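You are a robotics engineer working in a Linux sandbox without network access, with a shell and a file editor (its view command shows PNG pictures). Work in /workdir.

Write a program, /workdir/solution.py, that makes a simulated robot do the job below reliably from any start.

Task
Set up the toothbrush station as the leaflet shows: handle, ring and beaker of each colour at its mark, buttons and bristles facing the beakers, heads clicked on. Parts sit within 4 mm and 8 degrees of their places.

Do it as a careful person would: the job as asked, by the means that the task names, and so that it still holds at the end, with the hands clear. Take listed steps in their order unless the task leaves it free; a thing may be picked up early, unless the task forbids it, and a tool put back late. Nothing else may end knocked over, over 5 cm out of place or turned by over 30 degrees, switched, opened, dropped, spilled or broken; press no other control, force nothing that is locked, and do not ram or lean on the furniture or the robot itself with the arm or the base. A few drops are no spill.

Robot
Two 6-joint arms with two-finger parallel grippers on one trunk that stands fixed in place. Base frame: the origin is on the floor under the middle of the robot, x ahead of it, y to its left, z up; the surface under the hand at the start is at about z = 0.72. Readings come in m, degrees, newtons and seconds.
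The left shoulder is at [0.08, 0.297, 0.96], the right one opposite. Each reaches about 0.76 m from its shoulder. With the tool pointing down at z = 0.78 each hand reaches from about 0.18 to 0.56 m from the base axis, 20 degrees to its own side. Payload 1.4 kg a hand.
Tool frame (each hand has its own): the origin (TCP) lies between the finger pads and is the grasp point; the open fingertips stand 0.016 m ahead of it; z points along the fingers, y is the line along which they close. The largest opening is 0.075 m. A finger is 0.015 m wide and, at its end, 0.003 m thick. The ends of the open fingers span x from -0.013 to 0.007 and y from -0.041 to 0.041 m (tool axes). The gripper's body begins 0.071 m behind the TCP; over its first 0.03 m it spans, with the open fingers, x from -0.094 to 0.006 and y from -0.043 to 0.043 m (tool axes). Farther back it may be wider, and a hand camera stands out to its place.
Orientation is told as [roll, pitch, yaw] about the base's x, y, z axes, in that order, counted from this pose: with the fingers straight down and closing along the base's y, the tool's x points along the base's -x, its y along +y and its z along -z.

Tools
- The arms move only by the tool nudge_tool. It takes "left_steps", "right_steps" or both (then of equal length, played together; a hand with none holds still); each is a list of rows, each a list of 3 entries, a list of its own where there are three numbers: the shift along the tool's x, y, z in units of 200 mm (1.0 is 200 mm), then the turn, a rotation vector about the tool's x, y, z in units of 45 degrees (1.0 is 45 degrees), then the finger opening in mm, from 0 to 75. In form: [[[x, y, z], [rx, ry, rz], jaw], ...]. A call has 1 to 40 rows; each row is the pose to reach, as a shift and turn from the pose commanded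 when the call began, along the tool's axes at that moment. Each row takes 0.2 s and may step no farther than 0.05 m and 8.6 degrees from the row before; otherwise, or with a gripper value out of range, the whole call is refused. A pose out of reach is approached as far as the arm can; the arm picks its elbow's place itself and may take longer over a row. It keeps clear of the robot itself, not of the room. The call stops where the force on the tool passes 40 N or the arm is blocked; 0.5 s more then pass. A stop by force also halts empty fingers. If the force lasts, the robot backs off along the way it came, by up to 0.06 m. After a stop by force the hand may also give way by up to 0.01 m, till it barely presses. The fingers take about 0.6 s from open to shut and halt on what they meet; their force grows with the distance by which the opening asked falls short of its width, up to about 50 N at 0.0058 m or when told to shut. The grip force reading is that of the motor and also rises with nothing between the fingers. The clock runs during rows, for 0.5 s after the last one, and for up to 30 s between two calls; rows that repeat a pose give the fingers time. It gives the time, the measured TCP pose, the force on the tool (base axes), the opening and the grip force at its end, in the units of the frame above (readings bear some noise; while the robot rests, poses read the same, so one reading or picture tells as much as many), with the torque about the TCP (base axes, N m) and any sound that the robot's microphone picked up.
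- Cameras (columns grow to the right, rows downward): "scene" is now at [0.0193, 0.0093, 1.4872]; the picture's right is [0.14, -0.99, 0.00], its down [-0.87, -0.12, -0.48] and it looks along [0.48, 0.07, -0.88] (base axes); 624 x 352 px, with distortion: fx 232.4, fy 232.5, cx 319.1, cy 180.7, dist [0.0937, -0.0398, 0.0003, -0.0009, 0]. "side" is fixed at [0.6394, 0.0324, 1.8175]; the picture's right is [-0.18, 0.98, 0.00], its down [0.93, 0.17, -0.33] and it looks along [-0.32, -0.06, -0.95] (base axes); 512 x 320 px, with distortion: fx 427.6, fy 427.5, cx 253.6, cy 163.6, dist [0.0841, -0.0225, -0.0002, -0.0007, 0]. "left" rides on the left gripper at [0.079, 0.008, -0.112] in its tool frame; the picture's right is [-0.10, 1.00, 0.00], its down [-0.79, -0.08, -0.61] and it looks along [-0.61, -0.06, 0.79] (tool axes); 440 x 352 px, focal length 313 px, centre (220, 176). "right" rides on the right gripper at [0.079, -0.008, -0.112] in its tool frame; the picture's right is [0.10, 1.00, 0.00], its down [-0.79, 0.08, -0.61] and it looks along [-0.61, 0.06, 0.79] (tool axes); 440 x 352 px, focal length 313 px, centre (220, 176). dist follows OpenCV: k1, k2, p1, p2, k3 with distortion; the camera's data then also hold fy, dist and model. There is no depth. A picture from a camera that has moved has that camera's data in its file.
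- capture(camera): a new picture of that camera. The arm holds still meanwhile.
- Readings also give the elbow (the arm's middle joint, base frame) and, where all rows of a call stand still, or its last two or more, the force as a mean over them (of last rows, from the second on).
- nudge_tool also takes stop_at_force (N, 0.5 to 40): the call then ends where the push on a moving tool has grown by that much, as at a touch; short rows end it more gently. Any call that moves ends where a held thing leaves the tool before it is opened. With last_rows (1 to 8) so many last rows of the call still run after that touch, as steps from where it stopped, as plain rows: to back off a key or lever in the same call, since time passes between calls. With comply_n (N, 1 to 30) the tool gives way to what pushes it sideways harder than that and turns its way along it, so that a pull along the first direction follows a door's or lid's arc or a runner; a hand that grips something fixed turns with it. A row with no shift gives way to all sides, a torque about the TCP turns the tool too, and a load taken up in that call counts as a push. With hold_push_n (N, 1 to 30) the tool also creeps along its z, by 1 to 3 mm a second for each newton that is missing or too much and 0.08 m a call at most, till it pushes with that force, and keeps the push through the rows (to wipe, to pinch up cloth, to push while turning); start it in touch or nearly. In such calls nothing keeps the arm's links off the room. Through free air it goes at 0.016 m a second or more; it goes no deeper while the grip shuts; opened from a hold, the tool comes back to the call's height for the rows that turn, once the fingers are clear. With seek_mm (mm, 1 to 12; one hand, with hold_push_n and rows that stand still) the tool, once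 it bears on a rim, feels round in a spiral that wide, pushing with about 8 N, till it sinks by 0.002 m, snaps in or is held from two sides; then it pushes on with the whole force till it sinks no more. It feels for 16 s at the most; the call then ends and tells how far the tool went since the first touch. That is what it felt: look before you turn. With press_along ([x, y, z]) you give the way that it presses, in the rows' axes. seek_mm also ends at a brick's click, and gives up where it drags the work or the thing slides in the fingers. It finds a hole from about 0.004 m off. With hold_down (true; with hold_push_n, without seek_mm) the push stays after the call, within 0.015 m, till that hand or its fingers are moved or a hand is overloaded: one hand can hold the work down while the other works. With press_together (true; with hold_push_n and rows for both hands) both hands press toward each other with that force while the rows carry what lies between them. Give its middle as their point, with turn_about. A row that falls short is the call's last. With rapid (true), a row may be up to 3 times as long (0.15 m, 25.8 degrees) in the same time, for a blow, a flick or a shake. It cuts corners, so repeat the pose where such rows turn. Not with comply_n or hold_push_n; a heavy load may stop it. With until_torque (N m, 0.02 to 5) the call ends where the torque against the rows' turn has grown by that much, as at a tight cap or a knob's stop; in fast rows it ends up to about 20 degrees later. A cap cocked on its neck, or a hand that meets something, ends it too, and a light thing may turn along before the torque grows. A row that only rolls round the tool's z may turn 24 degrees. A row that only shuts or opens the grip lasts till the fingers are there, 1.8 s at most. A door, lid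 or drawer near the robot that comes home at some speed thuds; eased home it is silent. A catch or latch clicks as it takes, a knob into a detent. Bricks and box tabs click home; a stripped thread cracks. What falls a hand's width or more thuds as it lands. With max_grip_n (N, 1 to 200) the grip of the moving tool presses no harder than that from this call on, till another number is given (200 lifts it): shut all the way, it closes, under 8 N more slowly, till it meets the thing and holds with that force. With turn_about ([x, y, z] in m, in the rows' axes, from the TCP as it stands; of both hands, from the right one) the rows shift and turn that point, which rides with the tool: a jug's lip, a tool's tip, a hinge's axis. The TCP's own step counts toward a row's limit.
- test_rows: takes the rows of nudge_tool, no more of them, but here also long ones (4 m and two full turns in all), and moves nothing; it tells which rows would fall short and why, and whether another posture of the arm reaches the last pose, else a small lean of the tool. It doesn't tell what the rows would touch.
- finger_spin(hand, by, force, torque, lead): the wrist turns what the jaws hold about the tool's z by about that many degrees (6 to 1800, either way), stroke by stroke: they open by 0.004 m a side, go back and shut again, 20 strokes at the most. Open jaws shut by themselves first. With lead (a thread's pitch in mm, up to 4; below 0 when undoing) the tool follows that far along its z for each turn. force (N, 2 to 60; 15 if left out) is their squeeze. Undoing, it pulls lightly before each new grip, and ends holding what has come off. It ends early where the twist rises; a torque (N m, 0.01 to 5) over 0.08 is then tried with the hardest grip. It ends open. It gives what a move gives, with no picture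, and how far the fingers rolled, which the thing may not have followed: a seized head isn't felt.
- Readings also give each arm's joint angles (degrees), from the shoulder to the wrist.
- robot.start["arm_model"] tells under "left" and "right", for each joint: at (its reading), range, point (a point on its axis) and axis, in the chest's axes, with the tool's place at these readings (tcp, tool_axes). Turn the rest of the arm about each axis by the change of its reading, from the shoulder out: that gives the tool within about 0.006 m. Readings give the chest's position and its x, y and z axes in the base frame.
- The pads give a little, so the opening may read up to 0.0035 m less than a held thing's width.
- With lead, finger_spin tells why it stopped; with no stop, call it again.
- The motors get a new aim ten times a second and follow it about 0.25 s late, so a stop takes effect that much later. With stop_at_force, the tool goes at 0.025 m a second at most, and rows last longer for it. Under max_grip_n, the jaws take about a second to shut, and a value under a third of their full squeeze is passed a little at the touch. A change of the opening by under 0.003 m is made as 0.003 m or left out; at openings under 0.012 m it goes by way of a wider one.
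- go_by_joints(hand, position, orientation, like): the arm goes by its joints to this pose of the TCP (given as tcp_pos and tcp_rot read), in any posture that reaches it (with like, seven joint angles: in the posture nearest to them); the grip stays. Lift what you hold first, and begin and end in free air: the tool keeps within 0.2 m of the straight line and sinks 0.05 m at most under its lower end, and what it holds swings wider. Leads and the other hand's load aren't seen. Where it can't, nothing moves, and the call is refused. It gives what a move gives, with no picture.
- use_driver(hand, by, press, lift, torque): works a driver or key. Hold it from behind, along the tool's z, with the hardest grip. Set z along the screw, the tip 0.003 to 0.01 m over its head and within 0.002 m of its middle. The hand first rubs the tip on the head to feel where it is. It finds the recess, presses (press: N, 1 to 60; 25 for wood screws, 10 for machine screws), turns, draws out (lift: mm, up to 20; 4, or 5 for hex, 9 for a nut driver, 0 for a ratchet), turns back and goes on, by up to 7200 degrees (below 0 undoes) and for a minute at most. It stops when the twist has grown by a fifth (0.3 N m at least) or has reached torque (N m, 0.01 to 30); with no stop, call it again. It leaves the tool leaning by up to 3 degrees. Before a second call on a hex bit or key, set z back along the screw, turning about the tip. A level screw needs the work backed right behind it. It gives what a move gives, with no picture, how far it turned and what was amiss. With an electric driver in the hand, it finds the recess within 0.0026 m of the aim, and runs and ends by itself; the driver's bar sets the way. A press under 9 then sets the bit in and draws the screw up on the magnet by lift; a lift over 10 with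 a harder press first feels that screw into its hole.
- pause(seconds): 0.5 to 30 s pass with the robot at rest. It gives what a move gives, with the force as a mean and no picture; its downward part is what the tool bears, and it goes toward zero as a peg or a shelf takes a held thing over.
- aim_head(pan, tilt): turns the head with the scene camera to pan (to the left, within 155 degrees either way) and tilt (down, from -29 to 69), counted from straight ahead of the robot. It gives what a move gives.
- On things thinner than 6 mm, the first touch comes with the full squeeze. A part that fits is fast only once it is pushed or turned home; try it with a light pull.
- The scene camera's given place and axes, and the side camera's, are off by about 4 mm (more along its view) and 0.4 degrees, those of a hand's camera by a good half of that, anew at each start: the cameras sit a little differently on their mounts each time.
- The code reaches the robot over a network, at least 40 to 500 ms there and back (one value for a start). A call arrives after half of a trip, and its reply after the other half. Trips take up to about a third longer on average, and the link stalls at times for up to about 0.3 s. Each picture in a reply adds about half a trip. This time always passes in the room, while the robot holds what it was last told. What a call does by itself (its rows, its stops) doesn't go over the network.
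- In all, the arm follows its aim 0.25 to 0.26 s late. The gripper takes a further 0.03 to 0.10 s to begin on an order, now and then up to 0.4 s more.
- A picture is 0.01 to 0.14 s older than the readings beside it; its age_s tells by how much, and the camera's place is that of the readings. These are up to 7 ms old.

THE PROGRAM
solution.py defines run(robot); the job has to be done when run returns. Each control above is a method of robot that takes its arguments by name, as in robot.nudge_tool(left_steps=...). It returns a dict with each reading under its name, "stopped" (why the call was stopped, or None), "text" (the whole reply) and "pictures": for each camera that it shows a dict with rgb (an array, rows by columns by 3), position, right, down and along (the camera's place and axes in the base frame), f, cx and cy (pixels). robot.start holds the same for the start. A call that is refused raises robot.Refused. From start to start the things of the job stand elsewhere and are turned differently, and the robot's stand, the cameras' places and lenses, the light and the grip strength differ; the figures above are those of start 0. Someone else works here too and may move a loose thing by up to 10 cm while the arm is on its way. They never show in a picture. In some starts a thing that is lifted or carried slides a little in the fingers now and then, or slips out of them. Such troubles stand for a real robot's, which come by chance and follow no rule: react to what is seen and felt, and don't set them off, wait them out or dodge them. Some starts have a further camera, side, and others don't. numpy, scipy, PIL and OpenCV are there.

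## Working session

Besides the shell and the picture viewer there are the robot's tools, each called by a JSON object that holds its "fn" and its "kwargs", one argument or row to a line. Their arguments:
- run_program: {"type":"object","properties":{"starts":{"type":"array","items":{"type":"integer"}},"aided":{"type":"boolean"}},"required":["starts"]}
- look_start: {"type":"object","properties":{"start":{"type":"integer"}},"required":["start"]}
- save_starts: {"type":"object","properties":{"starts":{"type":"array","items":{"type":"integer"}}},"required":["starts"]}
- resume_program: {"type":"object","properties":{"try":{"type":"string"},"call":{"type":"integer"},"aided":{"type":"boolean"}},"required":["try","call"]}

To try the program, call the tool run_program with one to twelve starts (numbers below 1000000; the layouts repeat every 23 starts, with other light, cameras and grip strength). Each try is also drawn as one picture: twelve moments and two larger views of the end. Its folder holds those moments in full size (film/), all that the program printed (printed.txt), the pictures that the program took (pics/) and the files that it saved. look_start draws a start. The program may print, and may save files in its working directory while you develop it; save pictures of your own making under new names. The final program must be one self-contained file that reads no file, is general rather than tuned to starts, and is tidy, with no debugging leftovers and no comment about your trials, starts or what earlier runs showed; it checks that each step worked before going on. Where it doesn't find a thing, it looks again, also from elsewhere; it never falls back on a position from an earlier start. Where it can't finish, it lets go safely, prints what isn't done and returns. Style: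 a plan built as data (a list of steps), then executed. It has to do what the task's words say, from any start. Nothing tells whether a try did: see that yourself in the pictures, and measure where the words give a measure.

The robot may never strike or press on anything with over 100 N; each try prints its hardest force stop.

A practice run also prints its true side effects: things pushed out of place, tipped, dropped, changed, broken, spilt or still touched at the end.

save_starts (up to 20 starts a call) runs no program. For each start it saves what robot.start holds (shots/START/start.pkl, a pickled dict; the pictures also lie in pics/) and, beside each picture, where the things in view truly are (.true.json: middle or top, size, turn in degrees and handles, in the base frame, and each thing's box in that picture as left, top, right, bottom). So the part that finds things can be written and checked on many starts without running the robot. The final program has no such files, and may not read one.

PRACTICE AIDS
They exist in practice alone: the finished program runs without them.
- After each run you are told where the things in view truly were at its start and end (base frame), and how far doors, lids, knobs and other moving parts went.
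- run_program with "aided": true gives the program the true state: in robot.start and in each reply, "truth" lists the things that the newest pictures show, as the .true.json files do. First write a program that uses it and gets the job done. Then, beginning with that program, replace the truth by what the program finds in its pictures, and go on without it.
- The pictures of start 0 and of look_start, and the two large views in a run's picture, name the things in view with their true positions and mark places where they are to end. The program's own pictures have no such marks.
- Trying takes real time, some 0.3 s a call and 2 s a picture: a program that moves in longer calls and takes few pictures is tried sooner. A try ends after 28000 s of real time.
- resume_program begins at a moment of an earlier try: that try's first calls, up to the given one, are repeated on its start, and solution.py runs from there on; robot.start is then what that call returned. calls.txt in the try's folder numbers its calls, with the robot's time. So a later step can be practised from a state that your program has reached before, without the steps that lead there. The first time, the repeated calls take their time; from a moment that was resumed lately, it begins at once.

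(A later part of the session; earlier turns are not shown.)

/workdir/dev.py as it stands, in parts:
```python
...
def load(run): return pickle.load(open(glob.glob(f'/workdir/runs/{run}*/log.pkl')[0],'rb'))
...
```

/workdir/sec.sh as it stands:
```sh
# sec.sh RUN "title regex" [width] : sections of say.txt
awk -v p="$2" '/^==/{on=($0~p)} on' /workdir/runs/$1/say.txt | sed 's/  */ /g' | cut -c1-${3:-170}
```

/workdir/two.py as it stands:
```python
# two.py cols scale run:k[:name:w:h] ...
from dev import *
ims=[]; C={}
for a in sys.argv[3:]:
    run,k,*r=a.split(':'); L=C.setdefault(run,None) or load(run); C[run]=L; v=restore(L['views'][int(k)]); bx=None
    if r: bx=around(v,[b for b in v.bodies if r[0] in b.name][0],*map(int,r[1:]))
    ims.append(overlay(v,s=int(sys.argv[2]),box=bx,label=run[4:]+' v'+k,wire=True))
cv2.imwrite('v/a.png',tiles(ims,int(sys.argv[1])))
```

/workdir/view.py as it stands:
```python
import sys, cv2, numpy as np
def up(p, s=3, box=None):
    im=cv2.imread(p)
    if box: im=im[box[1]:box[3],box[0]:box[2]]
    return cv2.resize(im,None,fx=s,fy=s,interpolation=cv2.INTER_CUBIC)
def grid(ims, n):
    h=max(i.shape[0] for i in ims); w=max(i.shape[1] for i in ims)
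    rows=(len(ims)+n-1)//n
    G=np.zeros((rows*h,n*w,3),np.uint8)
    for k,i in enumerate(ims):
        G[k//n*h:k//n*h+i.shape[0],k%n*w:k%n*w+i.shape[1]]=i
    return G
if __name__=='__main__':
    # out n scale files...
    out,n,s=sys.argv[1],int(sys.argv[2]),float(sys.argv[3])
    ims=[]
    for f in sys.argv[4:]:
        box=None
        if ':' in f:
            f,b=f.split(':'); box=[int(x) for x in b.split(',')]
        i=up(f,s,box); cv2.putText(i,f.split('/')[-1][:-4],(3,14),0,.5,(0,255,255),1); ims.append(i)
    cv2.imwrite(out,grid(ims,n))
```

{"fn": "run_program", "kwargs": {
  "starts": [409,432,400,403,404,414,415,416,420,424,428,429],
  "aided": true
}}

```text
start 409: the program ran to its end; ended at 1834 s after 768 calls; force stops 0; side effects: none; picture: runs/042_start409/film.png
truly, at the start (base frame, m): toothbrush station base middle [0.438, -0.055, 0.737], turned -90.0 degrees; blue brush handle middle [0.47, 0.234, 0.796], turned -90.0 degrees; blue marker ring middle [0.225, 0.268, 0.724], turned -156.0 degrees; pink brush handle middle [0.47, 0.358, 0.796], turned -90.0 degrees; pink marker ring middle [0.335, 0.19, 0.729], turned 117.0 degrees; green brush handle middle [0.47, 0.172, 0.796], turned -90.0 degrees; green marker ring middle [0.25, 0.322, 0.729], turned -126.0 degrees; yellow brush handle middle [0.47, 0.296, 0.796], turned -90.0 degrees; yellow marker ring middle [0.262, 0.231, 0.729], turned 93.0 degrees; blue rinsing beaker middle [0.385, -0.42, 0.764], turned -90.0 degrees; pink rinsing beaker middle [0.29, -0.31, 0.764], turned -90.0 degrees; green rinsing beaker middle [0.385, -0.31, 0.764], turned -90.0 degrees; yellow rinsing beaker middle [0.29, -0.42, 0.764], turned -90.0 degrees; mint toothpaste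 dispenser middle [0.478, -0.44, 0.779], turned -90.0 degrees; sand timer middle [0.478, -0.365, 0.766], turned -90.0 degrees; orange toothpaste dispenser middle [0.478, -0.29, 0.779], turned -90.0 degrees
truly, at the end (base frame, m): toothbrush station base middle [0.405, -0.04, 0.737], turned -90.0 degrees; blue brush handle middle [0.444, 0.07, 0.801], turned -89.0 degrees; blue marker ring middle [0.204, 0.269, 0.724], turned -154.0 degrees; pink brush handle middle [0.444, -0.004, 0.801], turned -90.0 degrees; pink marker ring middle [0.443, -0.003, 0.85], turned 174.0 degrees; green brush handle middle [0.444, -0.077, 0.801], turned -90.0 degrees; yellow brush handle middle [0.445, -0.151, 0.801], turned -90.0 degrees; yellow marker ring middle [0.445, -0.152, 0.85], turned 150.0 degrees; blue rinsing beaker middle [0.376, 0.07, 0.769], turned -111.0 degrees; pink rinsing beaker middle [0.377, -0.003, 0.769], turned -112.0 degrees; green rinsing beaker middle [0.378, -0.078, 0.769], turned -26.0 degrees; yellow rinsing beaker middle [0.378, -0.151, 0.769], turned -101.0 degrees; mint toothpaste dispenser middle [0.445, 0.034, 0.784], turned -102.0 degrees; sand timer middle [0.445, -0.04, 0.771], turned -140.0 degrees; orange toothpaste dispenser middle [0.445, -0.114, 0.784], turned -55.0 degrees; brush head middle [0.442, -0.077, 0.889], turned -84.0 degrees
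Not done: set in the blue ring (the left hand has no clear way)
Not done: set in the blue head (its ring is not in place)
real 2425s cpu 116s

start 432: the program ran to its end; ended at 2150 s after 828 calls; force stops 0; side effects: none; picture: runs/042_start432/film.png
truly, at the start (base frame, m): toothbrush station base middle [0.438, -0.055, 0.737], turned -90.0 degrees; blue brush handle middle [0.47, 0.234, 0.796], turned -90.0 degrees; blue marker ring middle [0.225, 0.268, 0.724], turned -156.0 degrees; pink brush handle middle [0.47, 0.358, 0.796], turned -90.0 degrees; pink marker ring middle [0.335, 0.19, 0.729], turned 117.0 degrees; green brush handle middle [0.47, 0.172, 0.796], turned -90.0 degrees; green marker ring middle [0.25, 0.322, 0.729], turned -126.0 degrees; yellow brush handle middle [0.47, 0.296, 0.796], turned -90.0 degrees; yellow marker ring middle [0.262, 0.231, 0.729], turned 93.0 degrees; blue rinsing beaker middle [0.385, -0.42, 0.764], turned -90.0 degrees; pink rinsing beaker middle [0.29, -0.31, 0.764], turned -90.0 degrees; green rinsing beaker middle [0.385, -0.31, 0.764], turned -90.0 degrees; yellow rinsing beaker middle [0.29, -0.42, 0.764], turned -90.0 degrees; mint toothpaste dispenser middle [0.478, -0.44, 0.779], turned -90.0 degrees; sand timer middle [0.478, -0.365, 0.766], turned -90.0 degrees; orange toothpaste dispenser middle [0.478, -0.29, 0.779], turned -90.0 degrees
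truly, at the end (base frame, m): toothbrush station base middle [0.385, -0.047, 0.737], turned -90.0 degrees; blue brush handle middle [0.424, 0.064, 0.801], turned -90.0 degrees; blue marker ring middle [0.424, 0.064, 0.85], turned 6.0 degrees; pink brush handle middle [0.425, -0.01, 0.801], turned -89.0 degrees; pink marker ring middle [0.424, -0.01, 0.85], turned 158.0 degrees; green brush handle middle [0.425, -0.084, 0.801], turned -90.0 degrees; green marker ring middle [0.425, -0.085, 0.85], turned -67.0 degrees; yellow brush handle middle [0.426, -0.158, 0.801], turned -91.0 degrees; yellow marker ring middle [0.426, -0.158, 0.85], turned -178.0 degrees; blue rinsing beaker middle [0.356, 0.063, 0.769], turned -79.0 degrees; pink rinsing beaker middle [0.358, -0.009, 0.769], turned -112.0 degrees; green rinsing beaker middle [0.358, -0.083, 0.769], turned -135.0 degrees; yellow rinsing beaker middle [0.359, -0.158, 0.769], turned -79.0 degrees; mint toothpaste dispenser middle [0.425, 0.028, 0.784], turned -97.0 degrees; sand timer middle [0.426, -0.047, 0.771], turned -142.0 degrees; orange toothpaste dispenser middle [0.425, -0.12, 0.784], turned -53.0 degrees
real 2926s cpu 116s

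start 400: the program ran to its end; ended at 1761 s after 766 calls; force stops 0; side effects: none; picture: runs/042_start400/film.png
truly, at the start (base frame, m): toothbrush station base middle [0.505, 0.104, 0.737], turned -100.0 degrees; blue brush handle middle [0.62, 0.384, 0.796], turned -90.0 degrees; blue marker ring middle [0.44, 0.446, 0.729], turned -90.0 degrees; pink brush handle middle [0.62, 0.508, 0.796], turned -90.0 degrees; pink marker ring middle [0.402, 0.349, 0.729], turned -89.0 degrees; green brush handle middle [0.62, 0.322, 0.796], turned -90.0 degrees; green marker ring middle [0.483, 0.485, 0.729], turned 25.0 degrees; yellow brush handle middle [0.62, 0.446, 0.796], turned -90.0 degrees; yellow marker ring middle [0.468, 0.401, 0.729], turned -70.0 degrees; blue rinsing beaker middle [0.535, -0.27, 0.764], turned -90.0 degrees; pink rinsing beaker middle [0.44, -0.16, 0.764], turned -90.0 degrees; green rinsing beaker middle [0.535, -0.16, 0.764], turned -90.0 degrees; yellow rinsing beaker middle [0.44, -0.27, 0.764], turned -90.0 degrees; mint toothpaste dispenser middle [0.628, -0.29, 0.779], turned -90.0 degrees; sand timer middle [0.628, -0.215, 0.766], turned -90.0 degrees; orange toothpaste dispenser middle [0.628, -0.14, 0.779], turned -90.0 degrees
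truly, at the end (base frame, m): toothbrush station base middle [0.443, 0.109, 0.737], turned -89.0 degrees; blue brush handle middle [0.481, 0.221, 0.801], turned -89.0 degrees; blue marker ring middle [0.481, 0.221, 0.85], turned -67.0 degrees; pink brush handle middle [0.482, 0.147, 0.801], turned -89.0 degrees; pink marker ring middle [0.483, 0.147, 0.85], turned -91.0 degrees; green brush handle middle [0.484, 0.073, 0.801], turned -89.0 degrees; green marker ring middle [0.484, 0.073, 0.85], turned 21.0 degrees; yellow brush handle middle [0.485, -0.001, 0.801], turned -89.0 degrees; yellow marker ring middle [0.485, 0.0, 0.85], turned -67.0 degrees; blue rinsing beaker middle [0.414, 0.221, 0.769], turned -74.0 degrees; pink rinsing beaker middle [0.415, 0.145, 0.769], turned -70.0 degrees; green rinsing beaker middle [0.416, 0.072, 0.769], turned -69.0 degrees; yellow rinsing beaker middle [0.417, -0.002, 0.769], turned -56.0 degrees; mint toothpaste dispenser middle [0.482, 0.185, 0.784], turned -106.0 degrees; sand timer middle [0.483, 0.111, 0.771], turned -140.0 degrees; orange toothpaste dispenser middle [0.485, 0.037, 0.784], turned -65.0 degrees
real 2522s cpu 97s

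start 403: the program ran to its end; ended at 1693 s after 713 calls; force stops 0; side effects: none; picture: runs/042_start403/film.png
truly, at the start (base frame, m): toothbrush station base middle [0.545, 0.096, 0.737], turned -103.0 degrees; blue brush handle middle [0.62, 0.384, 0.796], turned -90.0 degrees; blue marker ring middle [0.417, 0.423, 0.729], turned -81.0 degrees; pink brush handle middle [0.62, 0.508, 0.796], turned -90.0 degrees; pink marker ring middle [0.432, 0.34, 0.729], turned -100.0 degrees; green brush handle middle [0.62, 0.322, 0.796], turned -90.0 degrees; green marker ring middle [0.447, 0.477, 0.729], turned 101.0 degrees; yellow brush handle middle [0.62, 0.446, 0.796], turned -90.0 degrees; yellow marker ring middle [0.461, 0.402, 0.729], turned 162.0 degrees; blue rinsing beaker middle [0.535, -0.27, 0.764], turned -90.0 degrees; pink rinsing beaker middle [0.44, -0.16, 0.764], turned -90.0 degrees; green rinsing beaker middle [0.535, -0.16, 0.764], turned -90.0 degrees; yellow rinsing beaker middle [0.44, -0.27, 0.764], turned -90.0 degrees; mint toothpaste dispenser middle [0.628, -0.29, 0.779], turned -90.0 degrees; sand timer middle [0.628, -0.215, 0.766], turned -90.0 degrees; orange toothpaste dispenser middle [0.628, -0.14, 0.779], turned -90.0 degrees
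truly, at the end (base frame, m): toothbrush station base middle [0.45, 0.109, 0.737], turned -91.0 degrees; blue brush handle middle [0.491, 0.22, 0.801], turned -91.0 degrees; blue marker ring middle [0.491, 0.22, 0.85], turned -67.0 degrees; pink brush handle middle [0.49, 0.146, 0.801], turned -91.0 degrees; pink marker ring middle [0.49, 0.145, 0.85], turned 175.0 degrees; green brush handle middle [0.489, 0.072, 0.801], turned -91.0 degrees; green marker ring middle [0.489, 0.072, 0.85], turned 109.0 degrees; yellow brush handle middle [0.489, -0.002, 0.801], turned -91.0 degrees; yellow marker ring middle [0.488, -0.001, 0.85], turned 163.0 degrees; blue rinsing beaker middle [0.424, 0.22, 0.769], turned -79.0 degrees; pink rinsing beaker middle [0.424, 0.147, 0.769], turned -51.0 degrees; green rinsing beaker middle [0.421, 0.072, 0.769], turned -71.0 degrees; yellow rinsing beaker middle [0.421, -0.001, 0.769], turned -76.0 degrees; mint toothpaste dispenser middle [0.491, 0.183, 0.784], turned -107.0 degrees; sand timer middle [0.491, 0.11, 0.771], turned -139.0 degrees; orange toothpaste dispenser middle [0.489, 0.036, 0.784], turned -73.0 degrees
real 2525s cpu 104s

start 404: the program ran to its end; ended at 1641 s after 697 calls; force stops 0; side effects: none; picture: runs/042_start404/film.png
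truly, at the start (base frame, m): toothbrush station base middle [0.549, -0.005, 0.737], turned -91.0 degrees; blue brush handle middle [0.57, 0.284, 0.796], turned -90.0 degrees; blue marker ring middle [0.431, 0.372, 0.729], turned -99.0 degrees; pink brush handle middle [0.57, 0.408, 0.796], turned -90.0 degrees; pink marker ring middle [0.39, 0.222, 0.729], turned -90.0 degrees; green brush handle middle [0.57, 0.222, 0.796], turned -90.0 degrees; green marker ring middle [0.428, 0.421, 0.729], turned 66.0 degrees; yellow brush handle middle [0.57, 0.346, 0.796], turned -90.0 degrees; yellow marker ring middle [0.437, 0.241, 0.729], turned -43.0 degrees; blue rinsing beaker middle [0.485, -0.37, 0.764], turned -90.0 degrees; pink rinsing beaker middle [0.39, -0.26, 0.764], turned -90.0 degrees; green rinsing beaker middle [0.485, -0.26, 0.764], turned -90.0 degrees; yellow rinsing beaker middle [0.39, -0.37, 0.764], turned -90.0 degrees; mint toothpaste dispenser middle [0.578, -0.39, 0.779], turned -90.0 degrees; sand timer middle [0.578, -0.315, 0.766], turned -90.0 degrees; orange toothpaste dispenser middle [0.578, -0.24, 0.779], turned -90.0 degrees
truly, at the end (base frame, m): toothbrush station base middle [0.447, -0.002, 0.737], turned -93.0 degrees; blue brush handle middle [0.493, 0.106, 0.801], turned -93.0 degrees; blue marker ring middle [0.493, 0.106, 0.85], turned -66.0 degrees; pink brush handle middle [0.489, 0.033, 0.801], turned -93.0 degrees; pink marker ring middle [0.489, 0.032, 0.85], turned -99.0 degrees; green brush handle middle [0.485, -0.041, 0.801], turned -93.0 degrees; green marker ring middle [0.485, -0.041, 0.85], turned 98.0 degrees; yellow brush handle middle [0.482, -0.115, 0.801], turned -93.0 degrees; yellow marker ring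 middle [0.482, -0.116, 0.85], turned -67.0 degrees; blue rinsing beaker middle [0.426, 0.11, 0.769], turned -111.0 degrees; pink rinsing beaker middle [0.422, 0.036, 0.769], turned -123.0 degrees; green rinsing beaker middle [0.419, -0.038, 0.769], turned -63.0 degrees; yellow rinsing beaker middle [0.415, -0.111, 0.769], turned -60.0 degrees; mint toothpaste dispenser middle [0.492, 0.07, 0.784], turned -97.0 degrees; sand timer middle [0.488, -0.004, 0.771], turned -137.0 degrees; orange toothpaste dispenser middle [0.484, -0.078, 0.784], turned -70.0 degrees
real 2307s cpu 89s

start 414: the program ran to its end; ended at 1564 s after 692 calls; force stops 0; side effects: none; picture: runs/042_start414/film.png
truly, at the start (base frame, m): toothbrush station base middle [0.414, 0.006, 0.737], turned -100.0 degrees; blue brush handle middle [0.47, 0.284, 0.796], turned -90.0 degrees; blue marker ring middle [0.336, 0.312, 0.729], turned 57.0 degrees; pink brush handle middle [0.47, 0.408, 0.796], turned -90.0 degrees; pink marker ring middle [0.29, 0.222, 0.729], turned -90.0 degrees; green brush handle middle [0.47, 0.222, 0.796], turned -90.0 degrees; green marker ring middle [0.31, 0.471, 0.724], turned -50.0 degrees; yellow brush handle middle [0.47, 0.346, 0.796], turned -90.0 degrees; yellow marker ring middle [0.325, 0.268, 0.729], turned 18.0 degrees; blue rinsing beaker middle [0.385, -0.37, 0.764], turned -90.0 degrees; pink rinsing beaker middle [0.29, -0.26, 0.764], turned -90.0 degrees; green rinsing beaker middle [0.385, -0.26, 0.764], turned -90.0 degrees; yellow rinsing beaker middle [0.29, -0.37, 0.764], turned -90.0 degrees; mint toothpaste dispenser middle [0.478, -0.39, 0.779], turned -90.0 degrees; sand timer middle [0.429, -0.201,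 0.766], turned -154.0 degrees; orange toothpaste dispenser middle [0.478, -0.24, 0.779], turned -90.0 degrees
truly, at the end (base frame, m): toothbrush station base middle [0.414, 0.006, 0.737], turned -100.0 degrees; blue brush handle middle [0.472, 0.109, 0.801], turned -99.0 degrees; blue marker ring middle [0.472, 0.109, 0.85], turned 76.0 degrees; pink brush handle middle [0.46, 0.036, 0.801], turned -100.0 degrees; pink marker ring middle [0.459, 0.035, 0.85], turned -149.0 degrees; green brush handle middle [0.447, -0.037, 0.801], turned -100.0 degrees; green marker ring middle [0.448, -0.038, 0.85], turned -133.0 degrees; yellow brush handle middle [0.435, -0.11, 0.801], turned -100.0 degrees; yellow marker ring middle [0.435, -0.11, 0.85], turned -49.0 degrees; blue rinsing beaker middle [0.405, 0.119, 0.769], turned -126.0 degrees; pink rinsing beaker middle [0.394, 0.048, 0.769], turned -3.0 degrees; green rinsing beaker middle [0.381, -0.025, 0.769], turned -152.0 degrees; yellow rinsing beaker middle [0.369, -0.098, 0.769], turned 0.0 degrees; mint toothpaste dispenser middle [0.466, 0.073, 0.784], turned -121.0 degrees; sand timer middle [0.454, 0.0, 0.771], turned -146.0 degrees; orange toothpaste dispenser middle [0.442, -0.073, 0.784], turned -78.0 degrees
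real 2300s cpu 104s

start 415: the program ran to its end; ended at 2343 s after 1093 calls; force stops 0; side effects: none; picture: runs/042_start415/film.png
truly, at the start (base frame, m): toothbrush station base middle [0.38, -0.003, 0.737], turned -121.0 degrees; blue brush handle middle [0.466, 0.283, 0.796], turned -88.0 degrees; blue marker ring middle [0.246, 0.348, 0.729], turned -158.0 degrees; pink brush handle middle [0.462, 0.407, 0.796], turned -88.0 degrees; pink marker ring middle [0.276, 0.236, 0.729], turned 62.0 degrees; green brush handle middle [0.468, 0.221, 0.796], turned -88.0 degrees; green marker ring middle [0.306, 0.377, 0.729], turned 146.0 degrees; yellow brush handle middle [0.464, 0.345, 0.796], turned -88.0 degrees; yellow marker ring middle [0.326, 0.269, 0.729], turned 9.0 degrees; blue rinsing beaker middle [0.389, -0.372, 0.764], turned -86.0 degrees; pink rinsing beaker middle [0.287, -0.268, 0.764], turned -86.0 degrees; green rinsing beaker middle [0.382, -0.262, 0.764], turned -86.0 degrees; yellow rinsing beaker middle [0.295, -0.378, 0.764], turned -86.0 degrees; mint toothpaste dispenser middle [0.484, -0.385, 0.779], turned -86.0 degrees; sand timer middle [0.479, -0.311, 0.766], turned -86.0 degrees; orange toothpaste dispenser middle [0.474, -0.236, 0.779], turned -86.0 degrees
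truly, at the end (base frame, m): toothbrush station base middle [0.379, 0.0, 0.737], turned -90.0 degrees; blue brush handle middle [0.418, 0.111, 0.801], turned -90.0 degrees; blue marker ring middle [0.417, 0.111, 0.85], turned -79.0 degrees; pink brush handle middle [0.418, 0.037, 0.801], turned -90.0 degrees; pink marker ring middle [0.418, 0.037, 0.85], turned 156.0 degrees; green brush handle middle [0.418, -0.036, 0.801], turned -90.0 degrees; green marker ring middle [0.418, -0.037, 0.85], turned 106.0 degrees; yellow brush handle middle [0.419, -0.11, 0.801], turned -90.0 degrees; yellow marker ring middle [0.419, -0.111, 0.85], turned -45.0 degrees; blue rinsing beaker middle [0.378, -0.402, 0.75], turned -60.0 degrees; pink rinsing beaker middle [0.351, 0.038, 0.769], turned -124.0 degrees; green rinsing beaker middle [0.399, -0.32, 0.75], turned -150.0 degrees; yellow rinsing beaker middle [0.352, -0.111, 0.769], turned 22.0 degrees; mint toothpaste dispenser middle [0.419, 0.074, 0.784], turned -103.0 degrees; sand timer middle [0.419, 0.001, 0.771], turned -35.0 degrees; orange toothpaste dispenser middle [0.419, -0.073, 0.784], turned -64.0 degrees
Not done: set in the blue beaker (the right hand fell short of its goal)
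Not done: set in the green beaker (the green beaker is not to be seen)
real 3595s cpu 153s

start 416: the program ran to its end; ended at 1835 s after 724 calls; force stops 0; side effects: none; picture: runs/042_start416/film.png
truly, at the start (base frame, m): toothbrush station base middle [0.36, -0.054, 0.737], turned -42.0 degrees; blue brush handle middle [0.47, 0.234, 0.796], turned -90.0 degrees; blue marker ring middle [0.336, 0.33, 0.729], turned -155.0 degrees; pink brush handle middle [0.47, 0.358, 0.796], turned -90.0 degrees; pink marker ring middle [0.277, 0.197, 0.729], turned 61.0 degrees; green brush handle middle [0.47, 0.172, 0.796], turned -90.0 degrees; green marker ring middle [0.311, 0.377, 0.729], turned -143.0 degrees; yellow brush handle middle [0.47, 0.296, 0.796], turned -90.0 degrees; yellow marker ring middle [0.34, 0.268, 0.729], turned -13.0 degrees; blue rinsing beaker middle [0.385, -0.42, 0.764], turned -90.0 degrees; pink rinsing beaker middle [0.29, -0.31, 0.764], turned -90.0 degrees; green rinsing beaker middle [0.385, -0.31, 0.764], turned -90.0 degrees; yellow rinsing beaker middle [0.29, -0.42, 0.764], turned -90.0 degrees; mint toothpaste dispenser middle [0.478, -0.44, 0.779], turned -90.0 degrees; sand timer middle [0.478, -0.365, 0.766], turned -90.0 degrees; orange toothpaste dispenser middle [0.478, -0.29, 0.779], turned -90.0 degrees
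truly, at the end (base frame, m): toothbrush station base middle [0.385, -0.045, 0.737], turned -90.0 degrees; blue brush handle middle [0.424, 0.066, 0.801], turned -89.0 degrees; blue marker ring middle [0.424, 0.067, 0.85], turned 177.0 degrees; pink brush handle middle [0.425, -0.008, 0.801], turned -90.0 degrees; pink marker ring middle [0.424, -0.008, 0.85], turned -4.0 degrees; green brush handle middle [0.426, -0.082, 0.801], turned -88.0 degrees; green marker ring middle [0.426, -0.083, 0.85], turned 104.0 degrees; yellow brush handle middle [0.426, -0.156, 0.801], turned -90.0 degrees; yellow marker ring middle [0.426, -0.156, 0.85], turned -72.0 degrees; blue rinsing beaker middle [0.358, 0.065, 0.769], turned -80.0 degrees; pink rinsing beaker middle [0.358, -0.008, 0.769], turned -110.0 degrees; green rinsing beaker middle [0.359, -0.082, 0.769], turned -135.0 degrees; yellow rinsing beaker middle [0.359, -0.157, 0.769], turned -110.0 degrees; mint toothpaste dispenser middle [0.425, 0.029, 0.784], turned -100.0 degrees; sand timer middle [0.426, -0.045, 0.771], turned -34.0 degrees; orange toothpaste dispenser middle [0.426, -0.118, 0.784], turned -64.0 degrees
real 2612s cpu 109s

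start 420: the program ran to its end; ended at 1626 s after 719 calls; force stops 0; side effects: none; picture: runs/042_start420/film.png
truly, at the start (base frame, m): toothbrush station base middle [0.483, -0.061, 0.737], turned 75.0 degrees; blue brush handle middle [0.563, 0.237, 0.796], turned -92.0 degrees; blue marker ring middle [0.365, 0.325, 0.729], turned 59.0 degrees; pink brush handle middle [0.567, 0.361, 0.796], turned -92.0 degrees; pink marker ring middle [0.364, 0.195, 0.729], turned -15.0 degrees; green brush handle middle [0.561, 0.175, 0.796], turned -92.0 degrees; green marker ring middle [0.349, 0.393, 0.729], turned -70.0 degrees; yellow brush handle middle [0.565, 0.299, 0.796], turned -92.0 degrees; yellow marker ring middle [0.416, 0.251, 0.729], turned -138.0 degrees; blue rinsing beaker middle [0.474, -0.422, 0.764], turned -90.0 degrees; pink rinsing beaker middle [0.378, -0.313, 0.764], turned -90.0 degrees; green rinsing beaker middle [0.473, -0.312, 0.764], turned -90.0 degrees; yellow rinsing beaker middle [0.379, -0.423, 0.764], turned -90.0 degrees; mint toothpaste dispenser middle [0.567, -0.442, 0.779], turned -90.0 degrees; sand timer middle [0.566, -0.367, 0.766], turned -90.0 degrees; orange toothpaste dispenser middle [0.566, -0.292, 0.779], turned -90.0 degrees
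truly, at the end (base frame, m): toothbrush station base middle [0.412, -0.033, 0.737], turned -91.0 degrees; blue brush handle middle [0.453, 0.078, 0.801], turned -90.0 degrees; blue marker ring middle [0.452, 0.078, 0.85], turned 56.0 degrees; pink brush handle middle [0.452, 0.004, 0.801], turned -91.0 degrees; pink marker ring middle [0.452, 0.004, 0.85], turned -23.0 degrees; green brush handle middle [0.451, -0.07, 0.801], turned -91.0 degrees; green marker ring middle [0.45, -0.07, 0.85], turned -55.0 degrees; yellow brush handle middle [0.45, -0.144, 0.801], turned -91.0 degrees; yellow marker ring middle [0.45, -0.144, 0.85], turned -164.0 degrees; blue rinsing beaker middle [0.385, 0.079, 0.769], turned -115.0 degrees; pink rinsing beaker middle [0.385, 0.005, 0.769], turned -116.0 degrees; green rinsing beaker middle [0.384, -0.069, 0.769], turned -78.0 degrees; yellow rinsing beaker middle [0.383, -0.143, 0.769], turned -71.0 degrees; mint toothpaste dispenser middle [0.453, 0.041, 0.784], turned -107.0 degrees; sand timer middle [0.452, -0.033, 0.771], turned -41.0 degrees; orange toothpaste dispenser middle [0.451, -0.106, 0.784], turned -71.0 degrees
real 2237s cpu 102s

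start 424: the program ran to its end; ended at 1563 s after 677 calls; force stops 0; side effects: none; picture: runs/042_start424/film.png
truly, at the start (base frame, m): toothbrush station base middle [0.438, 0.1, 0.737], turned -80.0 degrees; blue brush handle middle [0.52, 0.384, 0.796], turned -90.0 degrees; blue marker ring middle [0.328, 0.454, 0.729], turned -70.0 degrees; pink brush handle middle [0.52, 0.508, 0.796], turned -90.0 degrees; pink marker ring middle [0.297, 0.357, 0.729], turned 162.0 degrees; green brush handle middle [0.52, 0.322, 0.796], turned -90.0 degrees; green marker ring middle [0.313, 0.521, 0.729], turned -14.0 degrees; yellow brush handle middle [0.52, 0.446, 0.796], turned -90.0 degrees; yellow marker ring middle [0.382, 0.431, 0.729], turned -158.0 degrees; blue rinsing beaker middle [0.435, -0.27, 0.764], turned -90.0 degrees; pink rinsing beaker middle [0.34, -0.16, 0.764], turned -90.0 degrees; green rinsing beaker middle [0.435, -0.16, 0.764], turned -90.0 degrees; yellow rinsing beaker middle [0.34, -0.27, 0.764], turned -90.0 degrees; mint toothpaste dispenser middle [0.528, -0.29, 0.779], turned -90.0 degrees; sand timer middle [0.528, -0.215, 0.766], turned -90.0 degrees; orange toothpaste dispenser middle [0.528, -0.14, 0.779], turned -90.0 degrees
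truly, at the end (base frame, m): toothbrush station base middle [0.438, 0.1, 0.737], turned -80.0 degrees; blue brush handle middle [0.458, 0.216, 0.801], turned -80.0 degrees; pink brush handle middle [0.47, 0.143, 0.801], turned -80.0 degrees; pink marker ring middle [0.471, 0.143, 0.85], turned 172.0 degrees; green brush handle middle [0.483, 0.071, 0.801], turned -81.0 degrees; green marker ring middle [0.483, 0.07, 0.85], turned -105.0 degrees; yellow brush handle middle [0.496, -0.002, 0.801], turned -80.0 degrees; yellow marker ring middle [0.496, -0.003, 0.85], turned -149.0 degrees; blue rinsing beaker middle [0.392, 0.205, 0.769], turned -91.0 degrees; pink rinsing beaker middle [0.404, 0.133, 0.769], turned -8.0 degrees; green rinsing beaker middle [0.417, 0.058, 0.769], turned -42.0 degrees; yellow rinsing beaker middle [0.429, -0.014, 0.769], turned -99.0 degrees; mint toothpaste dispenser middle [0.465, 0.18, 0.784], turned -115.0 degrees; sand timer middle [0.477, 0.108, 0.771], turned -124.0 degrees; orange toothpaste dispenser middle [0.49, 0.035, 0.784], turned -59.0 degrees; brush head middle [0.494, -0.003, 0.889], turned -80.0 degrees
real 2163s cpu 91s

start 428: the program ran to its end; ended at 2232 s after 969 calls; force stops 0; side effects: none; picture: runs/042_start428/film.png
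truly, at the start (base frame, m): toothbrush station base middle [0.402, 0.055, 0.737], turned -83.0 degrees; blue brush handle middle [0.47, 0.334, 0.796], turned -90.0 degrees; blue marker ring middle [0.312, 0.399, 0.729], turned -176.0 degrees; pink brush handle middle [0.47, 0.458, 0.796], turned -90.0 degrees; pink marker ring middle [0.29, 0.272, 0.729], turned -90.0 degrees; green brush handle middle [0.47, 0.272, 0.796], turned -90.0 degrees; green marker ring middle [0.331, 0.482, 0.729], turned -29.0 degrees; yellow brush handle middle [0.47, 0.396, 0.796], turned -90.0 degrees; yellow marker ring middle [0.28, 0.347, 0.729], turned -170.0 degrees; blue rinsing beaker middle [0.385, -0.32, 0.764], turned -90.0 degrees; pink rinsing beaker middle [0.29, -0.21, 0.764], turned -90.0 degrees; green rinsing beaker middle [0.385, -0.21, 0.764], turned -90.0 degrees; yellow rinsing beaker middle [0.29, -0.32, 0.764], turned -90.0 degrees; mint toothpaste dispenser middle [0.478, -0.34, 0.779], turned -90.0 degrees; sand timer middle [0.437, -0.152, 0.766], turned 4.0 degrees; orange toothpaste dispenser middle [0.478, -0.19, 0.779], turned -90.0 degrees
truly, at the end (base frame, m): toothbrush station base middle [0.402, 0.055, 0.737], turned -83.0 degrees; blue brush handle middle [0.407, 0.168, 0.765], turned -81.0 degrees; blue marker ring middle [0.314, 0.4, 0.729], turned -174.0 degrees; pink brush handle middle [0.437, 0.097, 0.801], turned -83.0 degrees; pink marker ring middle [0.437, 0.096, 0.85], turned -138.0 degrees; green brush handle middle [0.446, 0.024, 0.801], turned -83.0 degrees; green marker ring middle [0.445, 0.024, 0.85], turned -133.0 degrees; yellow brush handle middle [0.455, -0.05, 0.801], turned -83.0 degrees; yellow marker ring middle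 [0.455, -0.05, 0.85], turned -118.0 degrees; blue rinsing beaker middle [0.392, -0.328, 0.75], turned -62.0 degrees; pink rinsing beaker middle [0.37, 0.089, 0.769], turned -31.0 degrees; green rinsing beaker middle [0.379, 0.014, 0.769], turned -45.0 degrees; yellow rinsing beaker middle [0.389, -0.059, 0.769], turned -103.0 degrees; mint toothpaste dispenser middle [0.433, 0.134, 0.784], turned -119.0 degrees; sand timer middle [0.442, 0.061, 0.771], turned 31.0 degrees; orange toothpaste dispenser middle [0.451, -0.013, 0.784], turned -61.0 degrees
Not done: set in the blue ring (the blue handle is not to be seen)
Not done: set in the blue head (its ring is not in place)
Not done: set in the blue beaker (the base is no longer where it was)
real 2958s cpu 142s

start 429: the program ran to its end; ended at 1585 s after 696 calls; force stops 0; side effects: none; picture: runs/042_start429/film.png
truly, at the start (base frame, m): toothbrush station base middle [0.513, -0.054, 0.737], turned -80.0 degrees; blue brush handle middle [0.57, 0.234, 0.796], turned -90.0 degrees; blue marker ring middle [0.388, 0.333, 0.729], turned -166.0 degrees; pink brush handle middle [0.57, 0.358, 0.796], turned -90.0 degrees; pink marker ring middle [0.351, 0.197, 0.729], turned -144.0 degrees; green brush handle middle [0.57, 0.172, 0.796], turned -90.0 degrees; green marker ring middle [0.423, 0.375, 0.729], turned -133.0 degrees; yellow brush handle middle [0.57, 0.296, 0.796], turned -90.0 degrees; yellow marker ring middle [0.424, 0.261, 0.729], turned -53.0 degrees; blue rinsing beaker middle [0.478, -0.42, 0.764], turned -91.0 degrees; pink rinsing beaker middle [0.385, -0.308, 0.764], turned -91.0 degrees; green rinsing beaker middle [0.48, -0.31, 0.764], turned -91.0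 degrees; yellow rinsing beaker middle [0.383, -0.418, 0.764], turned -91.0 degrees; mint toothpaste dispenser middle [0.57, -0.443, 0.779], turned -91.0 degrees; sand timer middle [0.605, -0.356, 0.767], turned -27.0 degrees; orange toothpaste dispenser middle [0.574, -0.293, 0.779], turned -91.0 degrees
truly, at the end (base frame, m): toothbrush station base middle [0.404, -0.04, 0.737], turned -91.0 degrees; blue brush handle middle [0.445, 0.07, 0.801], turned -90.0 degrees; pink brush handle middle [0.444, -0.004, 0.801], turned -91.0 degrees; green brush handle middle [0.444, -0.078, 0.801], turned -91.0 degrees; green marker ring middle [0.444, -0.077, 0.85], turned 162.0 degrees; yellow brush handle middle [0.444, -0.151, 0.801], turned -90.0 degrees; yellow marker ring middle [0.444, -0.152, 0.85], turned -85.0 degrees; blue rinsing beaker middle [0.378, 0.071, 0.769], turned -116.0 degrees; pink rinsing beaker middle [0.378, -0.003, 0.769], turned -77.0 degrees; green rinsing beaker middle [0.376, -0.077, 0.769], turned -70.0 degrees; yellow rinsing beaker middle [0.375, -0.151, 0.769], turned -71.0 degrees; mint toothpaste dispenser middle [0.446, 0.034, 0.784], turned -103.0 degrees; sand timer middle [0.444, -0.04, 0.771], turned 21.0 degrees; orange toothpaste dispenser middle [0.444, -0.115, 0.784], turned -71.0 degrees; brush head middle [0.441, -0.151, 0.889], turned -90.0 degrees; brush head middle [0.443, 0.071, 0.889], turned -92.0 degrees
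real 2219s cpu 97s
```

```bash
cd /workdir; for d in runs/042_*; do echo "-- $d"; grep -E "^!|STOPPED|thud|gone" $d/say.txt | cut -c1-130 | uniq | head -24; done
```

```text
-- runs/042_start400
-- runs/042_start403
! turn the base to the front the base is no longer where it was #30
-- runs/042_start404
   #461 STOPPED stopped in row 6 (right hand): the held thing left the tool; the commanded pose is now the measured one
! set in the mint dispenser the mint dispenser slipped out of the fingers #461
-- runs/042_start409
! set in the blue ring the blue ring did not come along #202
! set in the blue ring the blue ring is not to be seen #228
   gone blue ring [209.9 268.3 720.5]
! set in the blue ring the fingers missed the blue ring #250
! set in the blue ring the left hand fell short of its goal #399
! set in the blue ring the left hand has no clear way #441
! set in the blue ring the left hand has no clear way #444
! set in the blue ring the left hand has no clear way #447
! set in the blue head its ring is not in place #452
! set in the blue head its ring is not in place #545
! set in the blue head its ring is not in place #647
-- runs/042_start414
   gone yellow ring [331.8 265.8 724.2]
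-- runs/042_start415
! set in the blue head the left hand fell short of its goal #377
   #655 STOPPED stopped in row 9 (right hand): the arm was blocked; the commanded pose is now the measured one
   #670 STOPPED stopped in row 2 (right hand): the arm was blocked; the commanded pose is now the measured one
! set in the blue beaker the blue beaker does not go in #705
! set in the blue beaker the right hand fell short of its goal #709
! set in the blue beaker the right hand fell short of its goal #713
! set in the blue beaker the right hand fell short of its goal #717
! set in the blue beaker the right hand fell short of its goal #721
! set in the blue beaker the right hand fell short of its goal #725
! set in the blue beaker the right hand fell short of its goal #729
   gone blue beaker [ 370.6 -427.8  773.8]
   gone green beaker [ 380.5 -267.9  726.4]
   gone blue beaker [ 370.6 -427.8  773.8]
   gone green beaker [ 380.5 -267.9  726.4]
! set in the green beaker the green beaker is no longer where it was #881
! set in the green beaker the green beaker is not to be seen #907
! set in the green beaker the green beaker is not to be seen #933
   gone blue beaker [ 370.6 -427.8  773.8]
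! set in the green beaker the green beaker is not to be seen #1014
! set in the green beaker the green beaker is not to be seen #1040
! set in the green beaker the green beaker is not to be seen #1066
! set in the green beaker the green beaker is not to be seen #1092
-- runs/042_start416
! set in the blue head the left hand fell short of its goal #370
! set in the blue head the left hand fell short of its goal #374
! set in the blue head the left hand fell short of its goal #378
-- runs/042_start420
-- runs/042_start424
-- runs/042_start428
! set in the blue ring the blue handle is not to be seen #240
! set in the blue ring the blue handle is not to be seen #253
! set in the blue ring the blue handle is not to be seen #266
! set in the blue ring the blue handle is not to be seen #279
! set in the blue ring the blue handle is not to be seen #292
! set in the blue ring the blue handle is not to be seen #305
! set in the blue ring the blue handle is not to be seen #318
! set in the blue head its ring is not in place #453
! set in the blue head its ring is not in place #555
! set in the blue head its ring is not in place #661
! set in the blue beaker the blue beaker does not go home #692
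! set in the blue beaker the base is no longer where it was #694
! set in the blue beaker the blue beaker does not go home #726
! set in the blue beaker the base is no longer where it was #728
! set in the blue beaker the blue beaker does not go home #757
! set in the blue beaker the blue beaker does not go home #780
! set in the blue beaker the base is no longer where it was #782
   gone blue beaker [ 388.  -319.   727.3]
-- runs/042_start429
   gone blue beaker [ 479.4 -417.9  726.5]
   gone pink beaker [ 385.6 -307.3  727.2]
   gone green beaker [ 480.8 -308.2  726.6]
   gone yellow beaker [ 384.6 -416.9  726.8]
-- runs/042_start432
! set in the blue head the blue head does not go in #490
```

```bash
cd /workdir && sh sec.sh 042_start428 "blue handle" 200 | grep -v vantage | head -50
```

```text
== set in the blue handle 0 60s
 #34 v13 L: base n215 0.75 x0 d0.6; left tray n145 0.93 x0 d0.3
 grasp 72 34 90.0 0.0
 #36 v14 L: blue handle n149 0.90 x1 d2.1
 #39 v15 L: blue handle n143 0.95 x6 d1.8
 miss [-0.3 0.3 -0.4] width 23.5 23.6
 lifted lag 8.0
 #43 v16 L: blue handle n175 0.85 x0 d0.6
 #45 v17 R: base n657 1.00 x2 d1.7; blue handle n21 1.00 x1 d0.8
 #47 v18 L: base n329 0.96 x1 d1.5; blue handle MISS n175 0.53 x3/n173 0.51 x1 d3.6
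 #48 v19 R: base n655 0.96 x0 d0.1; blue handle n65 0.82 x3 d1.4
 #51 v20 L: base n315 0.81 x0 d0.2; blue handle MISS n169 0.30 x9/n144 0.71 x18 d31.8
 #53 v21 R: base n632 0.96 x0 d0.1; blue handle MISS n60 0.07 x0/n99 0.30 x41 d51.5
 above [ 4.7 0.9 28.2] rot [ 4. -4.7 0.1]
 peck [0. 0.] -> [ 3.4 1.4 24.1] [0.3 0.5 3.5]
 above [ 2.2 2.8 28. ] rot [ 4. -4. 0.1]
 peck [0.7 1.1] -> [ 1.6 3.1 24.1] [0.3 0.2 3.5]
 above [ 1.2 2.6 29.2] rot [ 4.1 -4.1 0.1]
 peck [-0.7 1.1] -> [-1.1 1.1 23.2] [ 0.2 -0.5 2.7]
 above [ 2.2 0.7 29.1] rot [ 4.1 -4. -0.1]
 peck [ 0.7 -1.1] -> [-0.8 -2.2 22.8] [-0.9 0.7 1.6]
 above [ 1.4 0.8 28.6] rot [ 4. -4.1 0.1]
 peck [-0.7 -1.1] -> [-2.6 -2.7 22.6] [ 0.7 -1.1 3. ]
 above [ 2.7 1.2 27.8] rot [ 3.9 -4. -0.1]
 peck [1.3 0. ] -> [-0.5 -1.6 22.7] [-0.1 0.5 1.3]
 above [ 0.8 1.6 28.9] rot [ 3.9 -4. 0.1]
 peck [-1.3 0. ] -> [-2.2 -1.4 22.4] [-0.5 0.4 1.3]
 #86 v22 R: base n633 0.96 x1 d0.5; blue handle MISS n61 0.05 x0/n84 0.18 x25 d40.0
 above [ 1.7 3.6 28.1] rot [ 3.9 -4. -0. ]
 peck [0. 2.3] -> [-2.1 0.5 21.9] [ 1. -0.1 1.8]
 above [ 1.6 -0.6 28.7] rot [ 4. -4.1 -0.1]
 peck [ 0. -2.3] -> [-1.6 -4.1 22.1] [-1.9 0.5 2.4]
 above [ 2.7 4.1 27.8] rot [ 3.9 -3.9 -0. ]
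 peck [1.3 2.3] -> [-2. -1. 21.7] [-0.9 1. 1.2]
 above [ 0.5 4. 28.8] rot [ 4.1 -4. 0. ]
 peck [-1.3 2.3] -> [-2.9 0.7 21.7] [-1.1 -0.9 1.3]
 above [ 2.9 -1.3 28.7] rot [ 4. -4. 0.]
 peck [ 1.3 -2.3] -> [-0.8 -4.8 21.4] [-1.9 0.7 0.8]
 above [ 3.3 2.6 28.3] rot [ 3.9 -3.9 -0. ]
 peck [2. 1.1] -> [-1. -2.4 21.3] [-2.6 1. 0.8]
 above [ 0.3 -1. 28.8] rot [ 3.8 -4.1 0.1]
 peck [-1.3 -2.3] -> [-2.7 -4.7 21.4] [-1. -0.1 1.2]
 #111 v23 R: base n633 0.96 x0 d0.1; blue handle MISS n61 0.05 x1/n90 0.22 x28 d42.4
 above [-0.4 2.5 28.4] rot [ 4.1 -4. -0.1]
 peck [-2. 1.1] -> [-3.5 -1.8 21.6] [-1.5 0.2 1. ]
 above [ 3.3 0.6 28.1] rot [ 3.9 -3.9 -0. ]
 peck [ 2. -1.1] -> [-1.5 -6. 20.8] [-1.5 0.5 2.6]
 push 2 [0.1 9.8 8.4] [1.7 0. 0.1] [ 1.6 -0.2 3.6]
 push 4 [-0. 10.9 6.8] [1.7 0.1 0.3] [0.3 1. 4.5]
 push 7 [ 1.3 2. -1. ] [ 0.3 -0.5 -0.1] [0.7 0.6 4.4]
```

```bash
cd /workdir && sh sec.sh 042_start428 "blue handle" 200 | grep -v vantage | tail -n +51; rm -f v/a.png; python3 two.py 4 1 042_start428:16 042_start428:18 042_start428:19 042_start428:20 042_start428:21 042_start428:23 042_start428:24 042_start428:25; python3 - <<'E'
from dev import *
L=load('042_start428')
for n,k,a,rep,cmd in L['calls']:
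    if 40<=n<=56: print(n,rep['time_s'],np.array(rep['left_tcp_pos'])*1000,rep['left_tcp_rot'],rep['left_width'],rep['left_finger_force'],rep['left_contact_force'],a)
E
```

```text
 #123 v24 R: base n623 0.89 x0 d0.1; blue handle MISS n83 0.16 x10/n83 0.19 x6 d5.0
 #124 v25 L: base n319 0.83 x2 d1.5; blue handle MISS n132 0.31 x5/n120 0.26 x13 d4.6
 left [-0.1 1.5 -0.5] rot [ 0.2 -0.1 0.1]
40 75.5 [465.9 334.  789.3] [3.2, -28.7, -5.6] 0.044 0.1 [-1.3, -0.9, -0.8] {}
41 77.0 [466.  334.  789.4] [3.1, -28.7, -5.6] 0.0235 41.0 [-1.2, 0.2, 0.2] {'max_grip_n': 45}
42 79.6 [461.3 333.8 819.6] [2.9, -27.4, -5.5] 0.0235 41.3 [-0.3, -0.4, -1.9] {}
44 87.0 [461.6 333.8 819.9] [2.9, -27.5, -5.5] 0.0235 41.2 [-0.5, -0.1, -1.8] {}
46 94.5 [370.7 172.7 838.9] [7.3, -30.4, -0.7] 0.0235 42.2 [-2.7, 0.0, 3.5] {}
49 97.9 [411.2 176.3 833.6] [6.7, -27.8, -0.3] 0.0232 42.1 [-4.6, 0.6, 3.7] {}
50 100.8 [417.2 176.5 830.6] [7.0, -28.5, -0.3] 0.0232 41.1 [-1.1, 0.4, 4.0] {}
52 104.8 [423.4 182.5 823.4] [3.3, -35.2, 2.8] 0.0232 41.7 [-0.5, 1.0, 2.8] {}
54 108.0 [423.4 181.2 823.1] [2.8, -35.0, 2.9] 0.0232 41.4 [-1.2, 1.0, 1.6] {}
55 110.9 [422.8 175.8 822.9] [1.3, -34.9, 3.7] 0.0232 41.3 [0.7, 0.8, 0.9] {}
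56 113.8 [420.1 176.5 822.7] [1.4, -34.4, 3.6] 0.0232 41.3 [-0.3, 0.6, 0.4] {}
```

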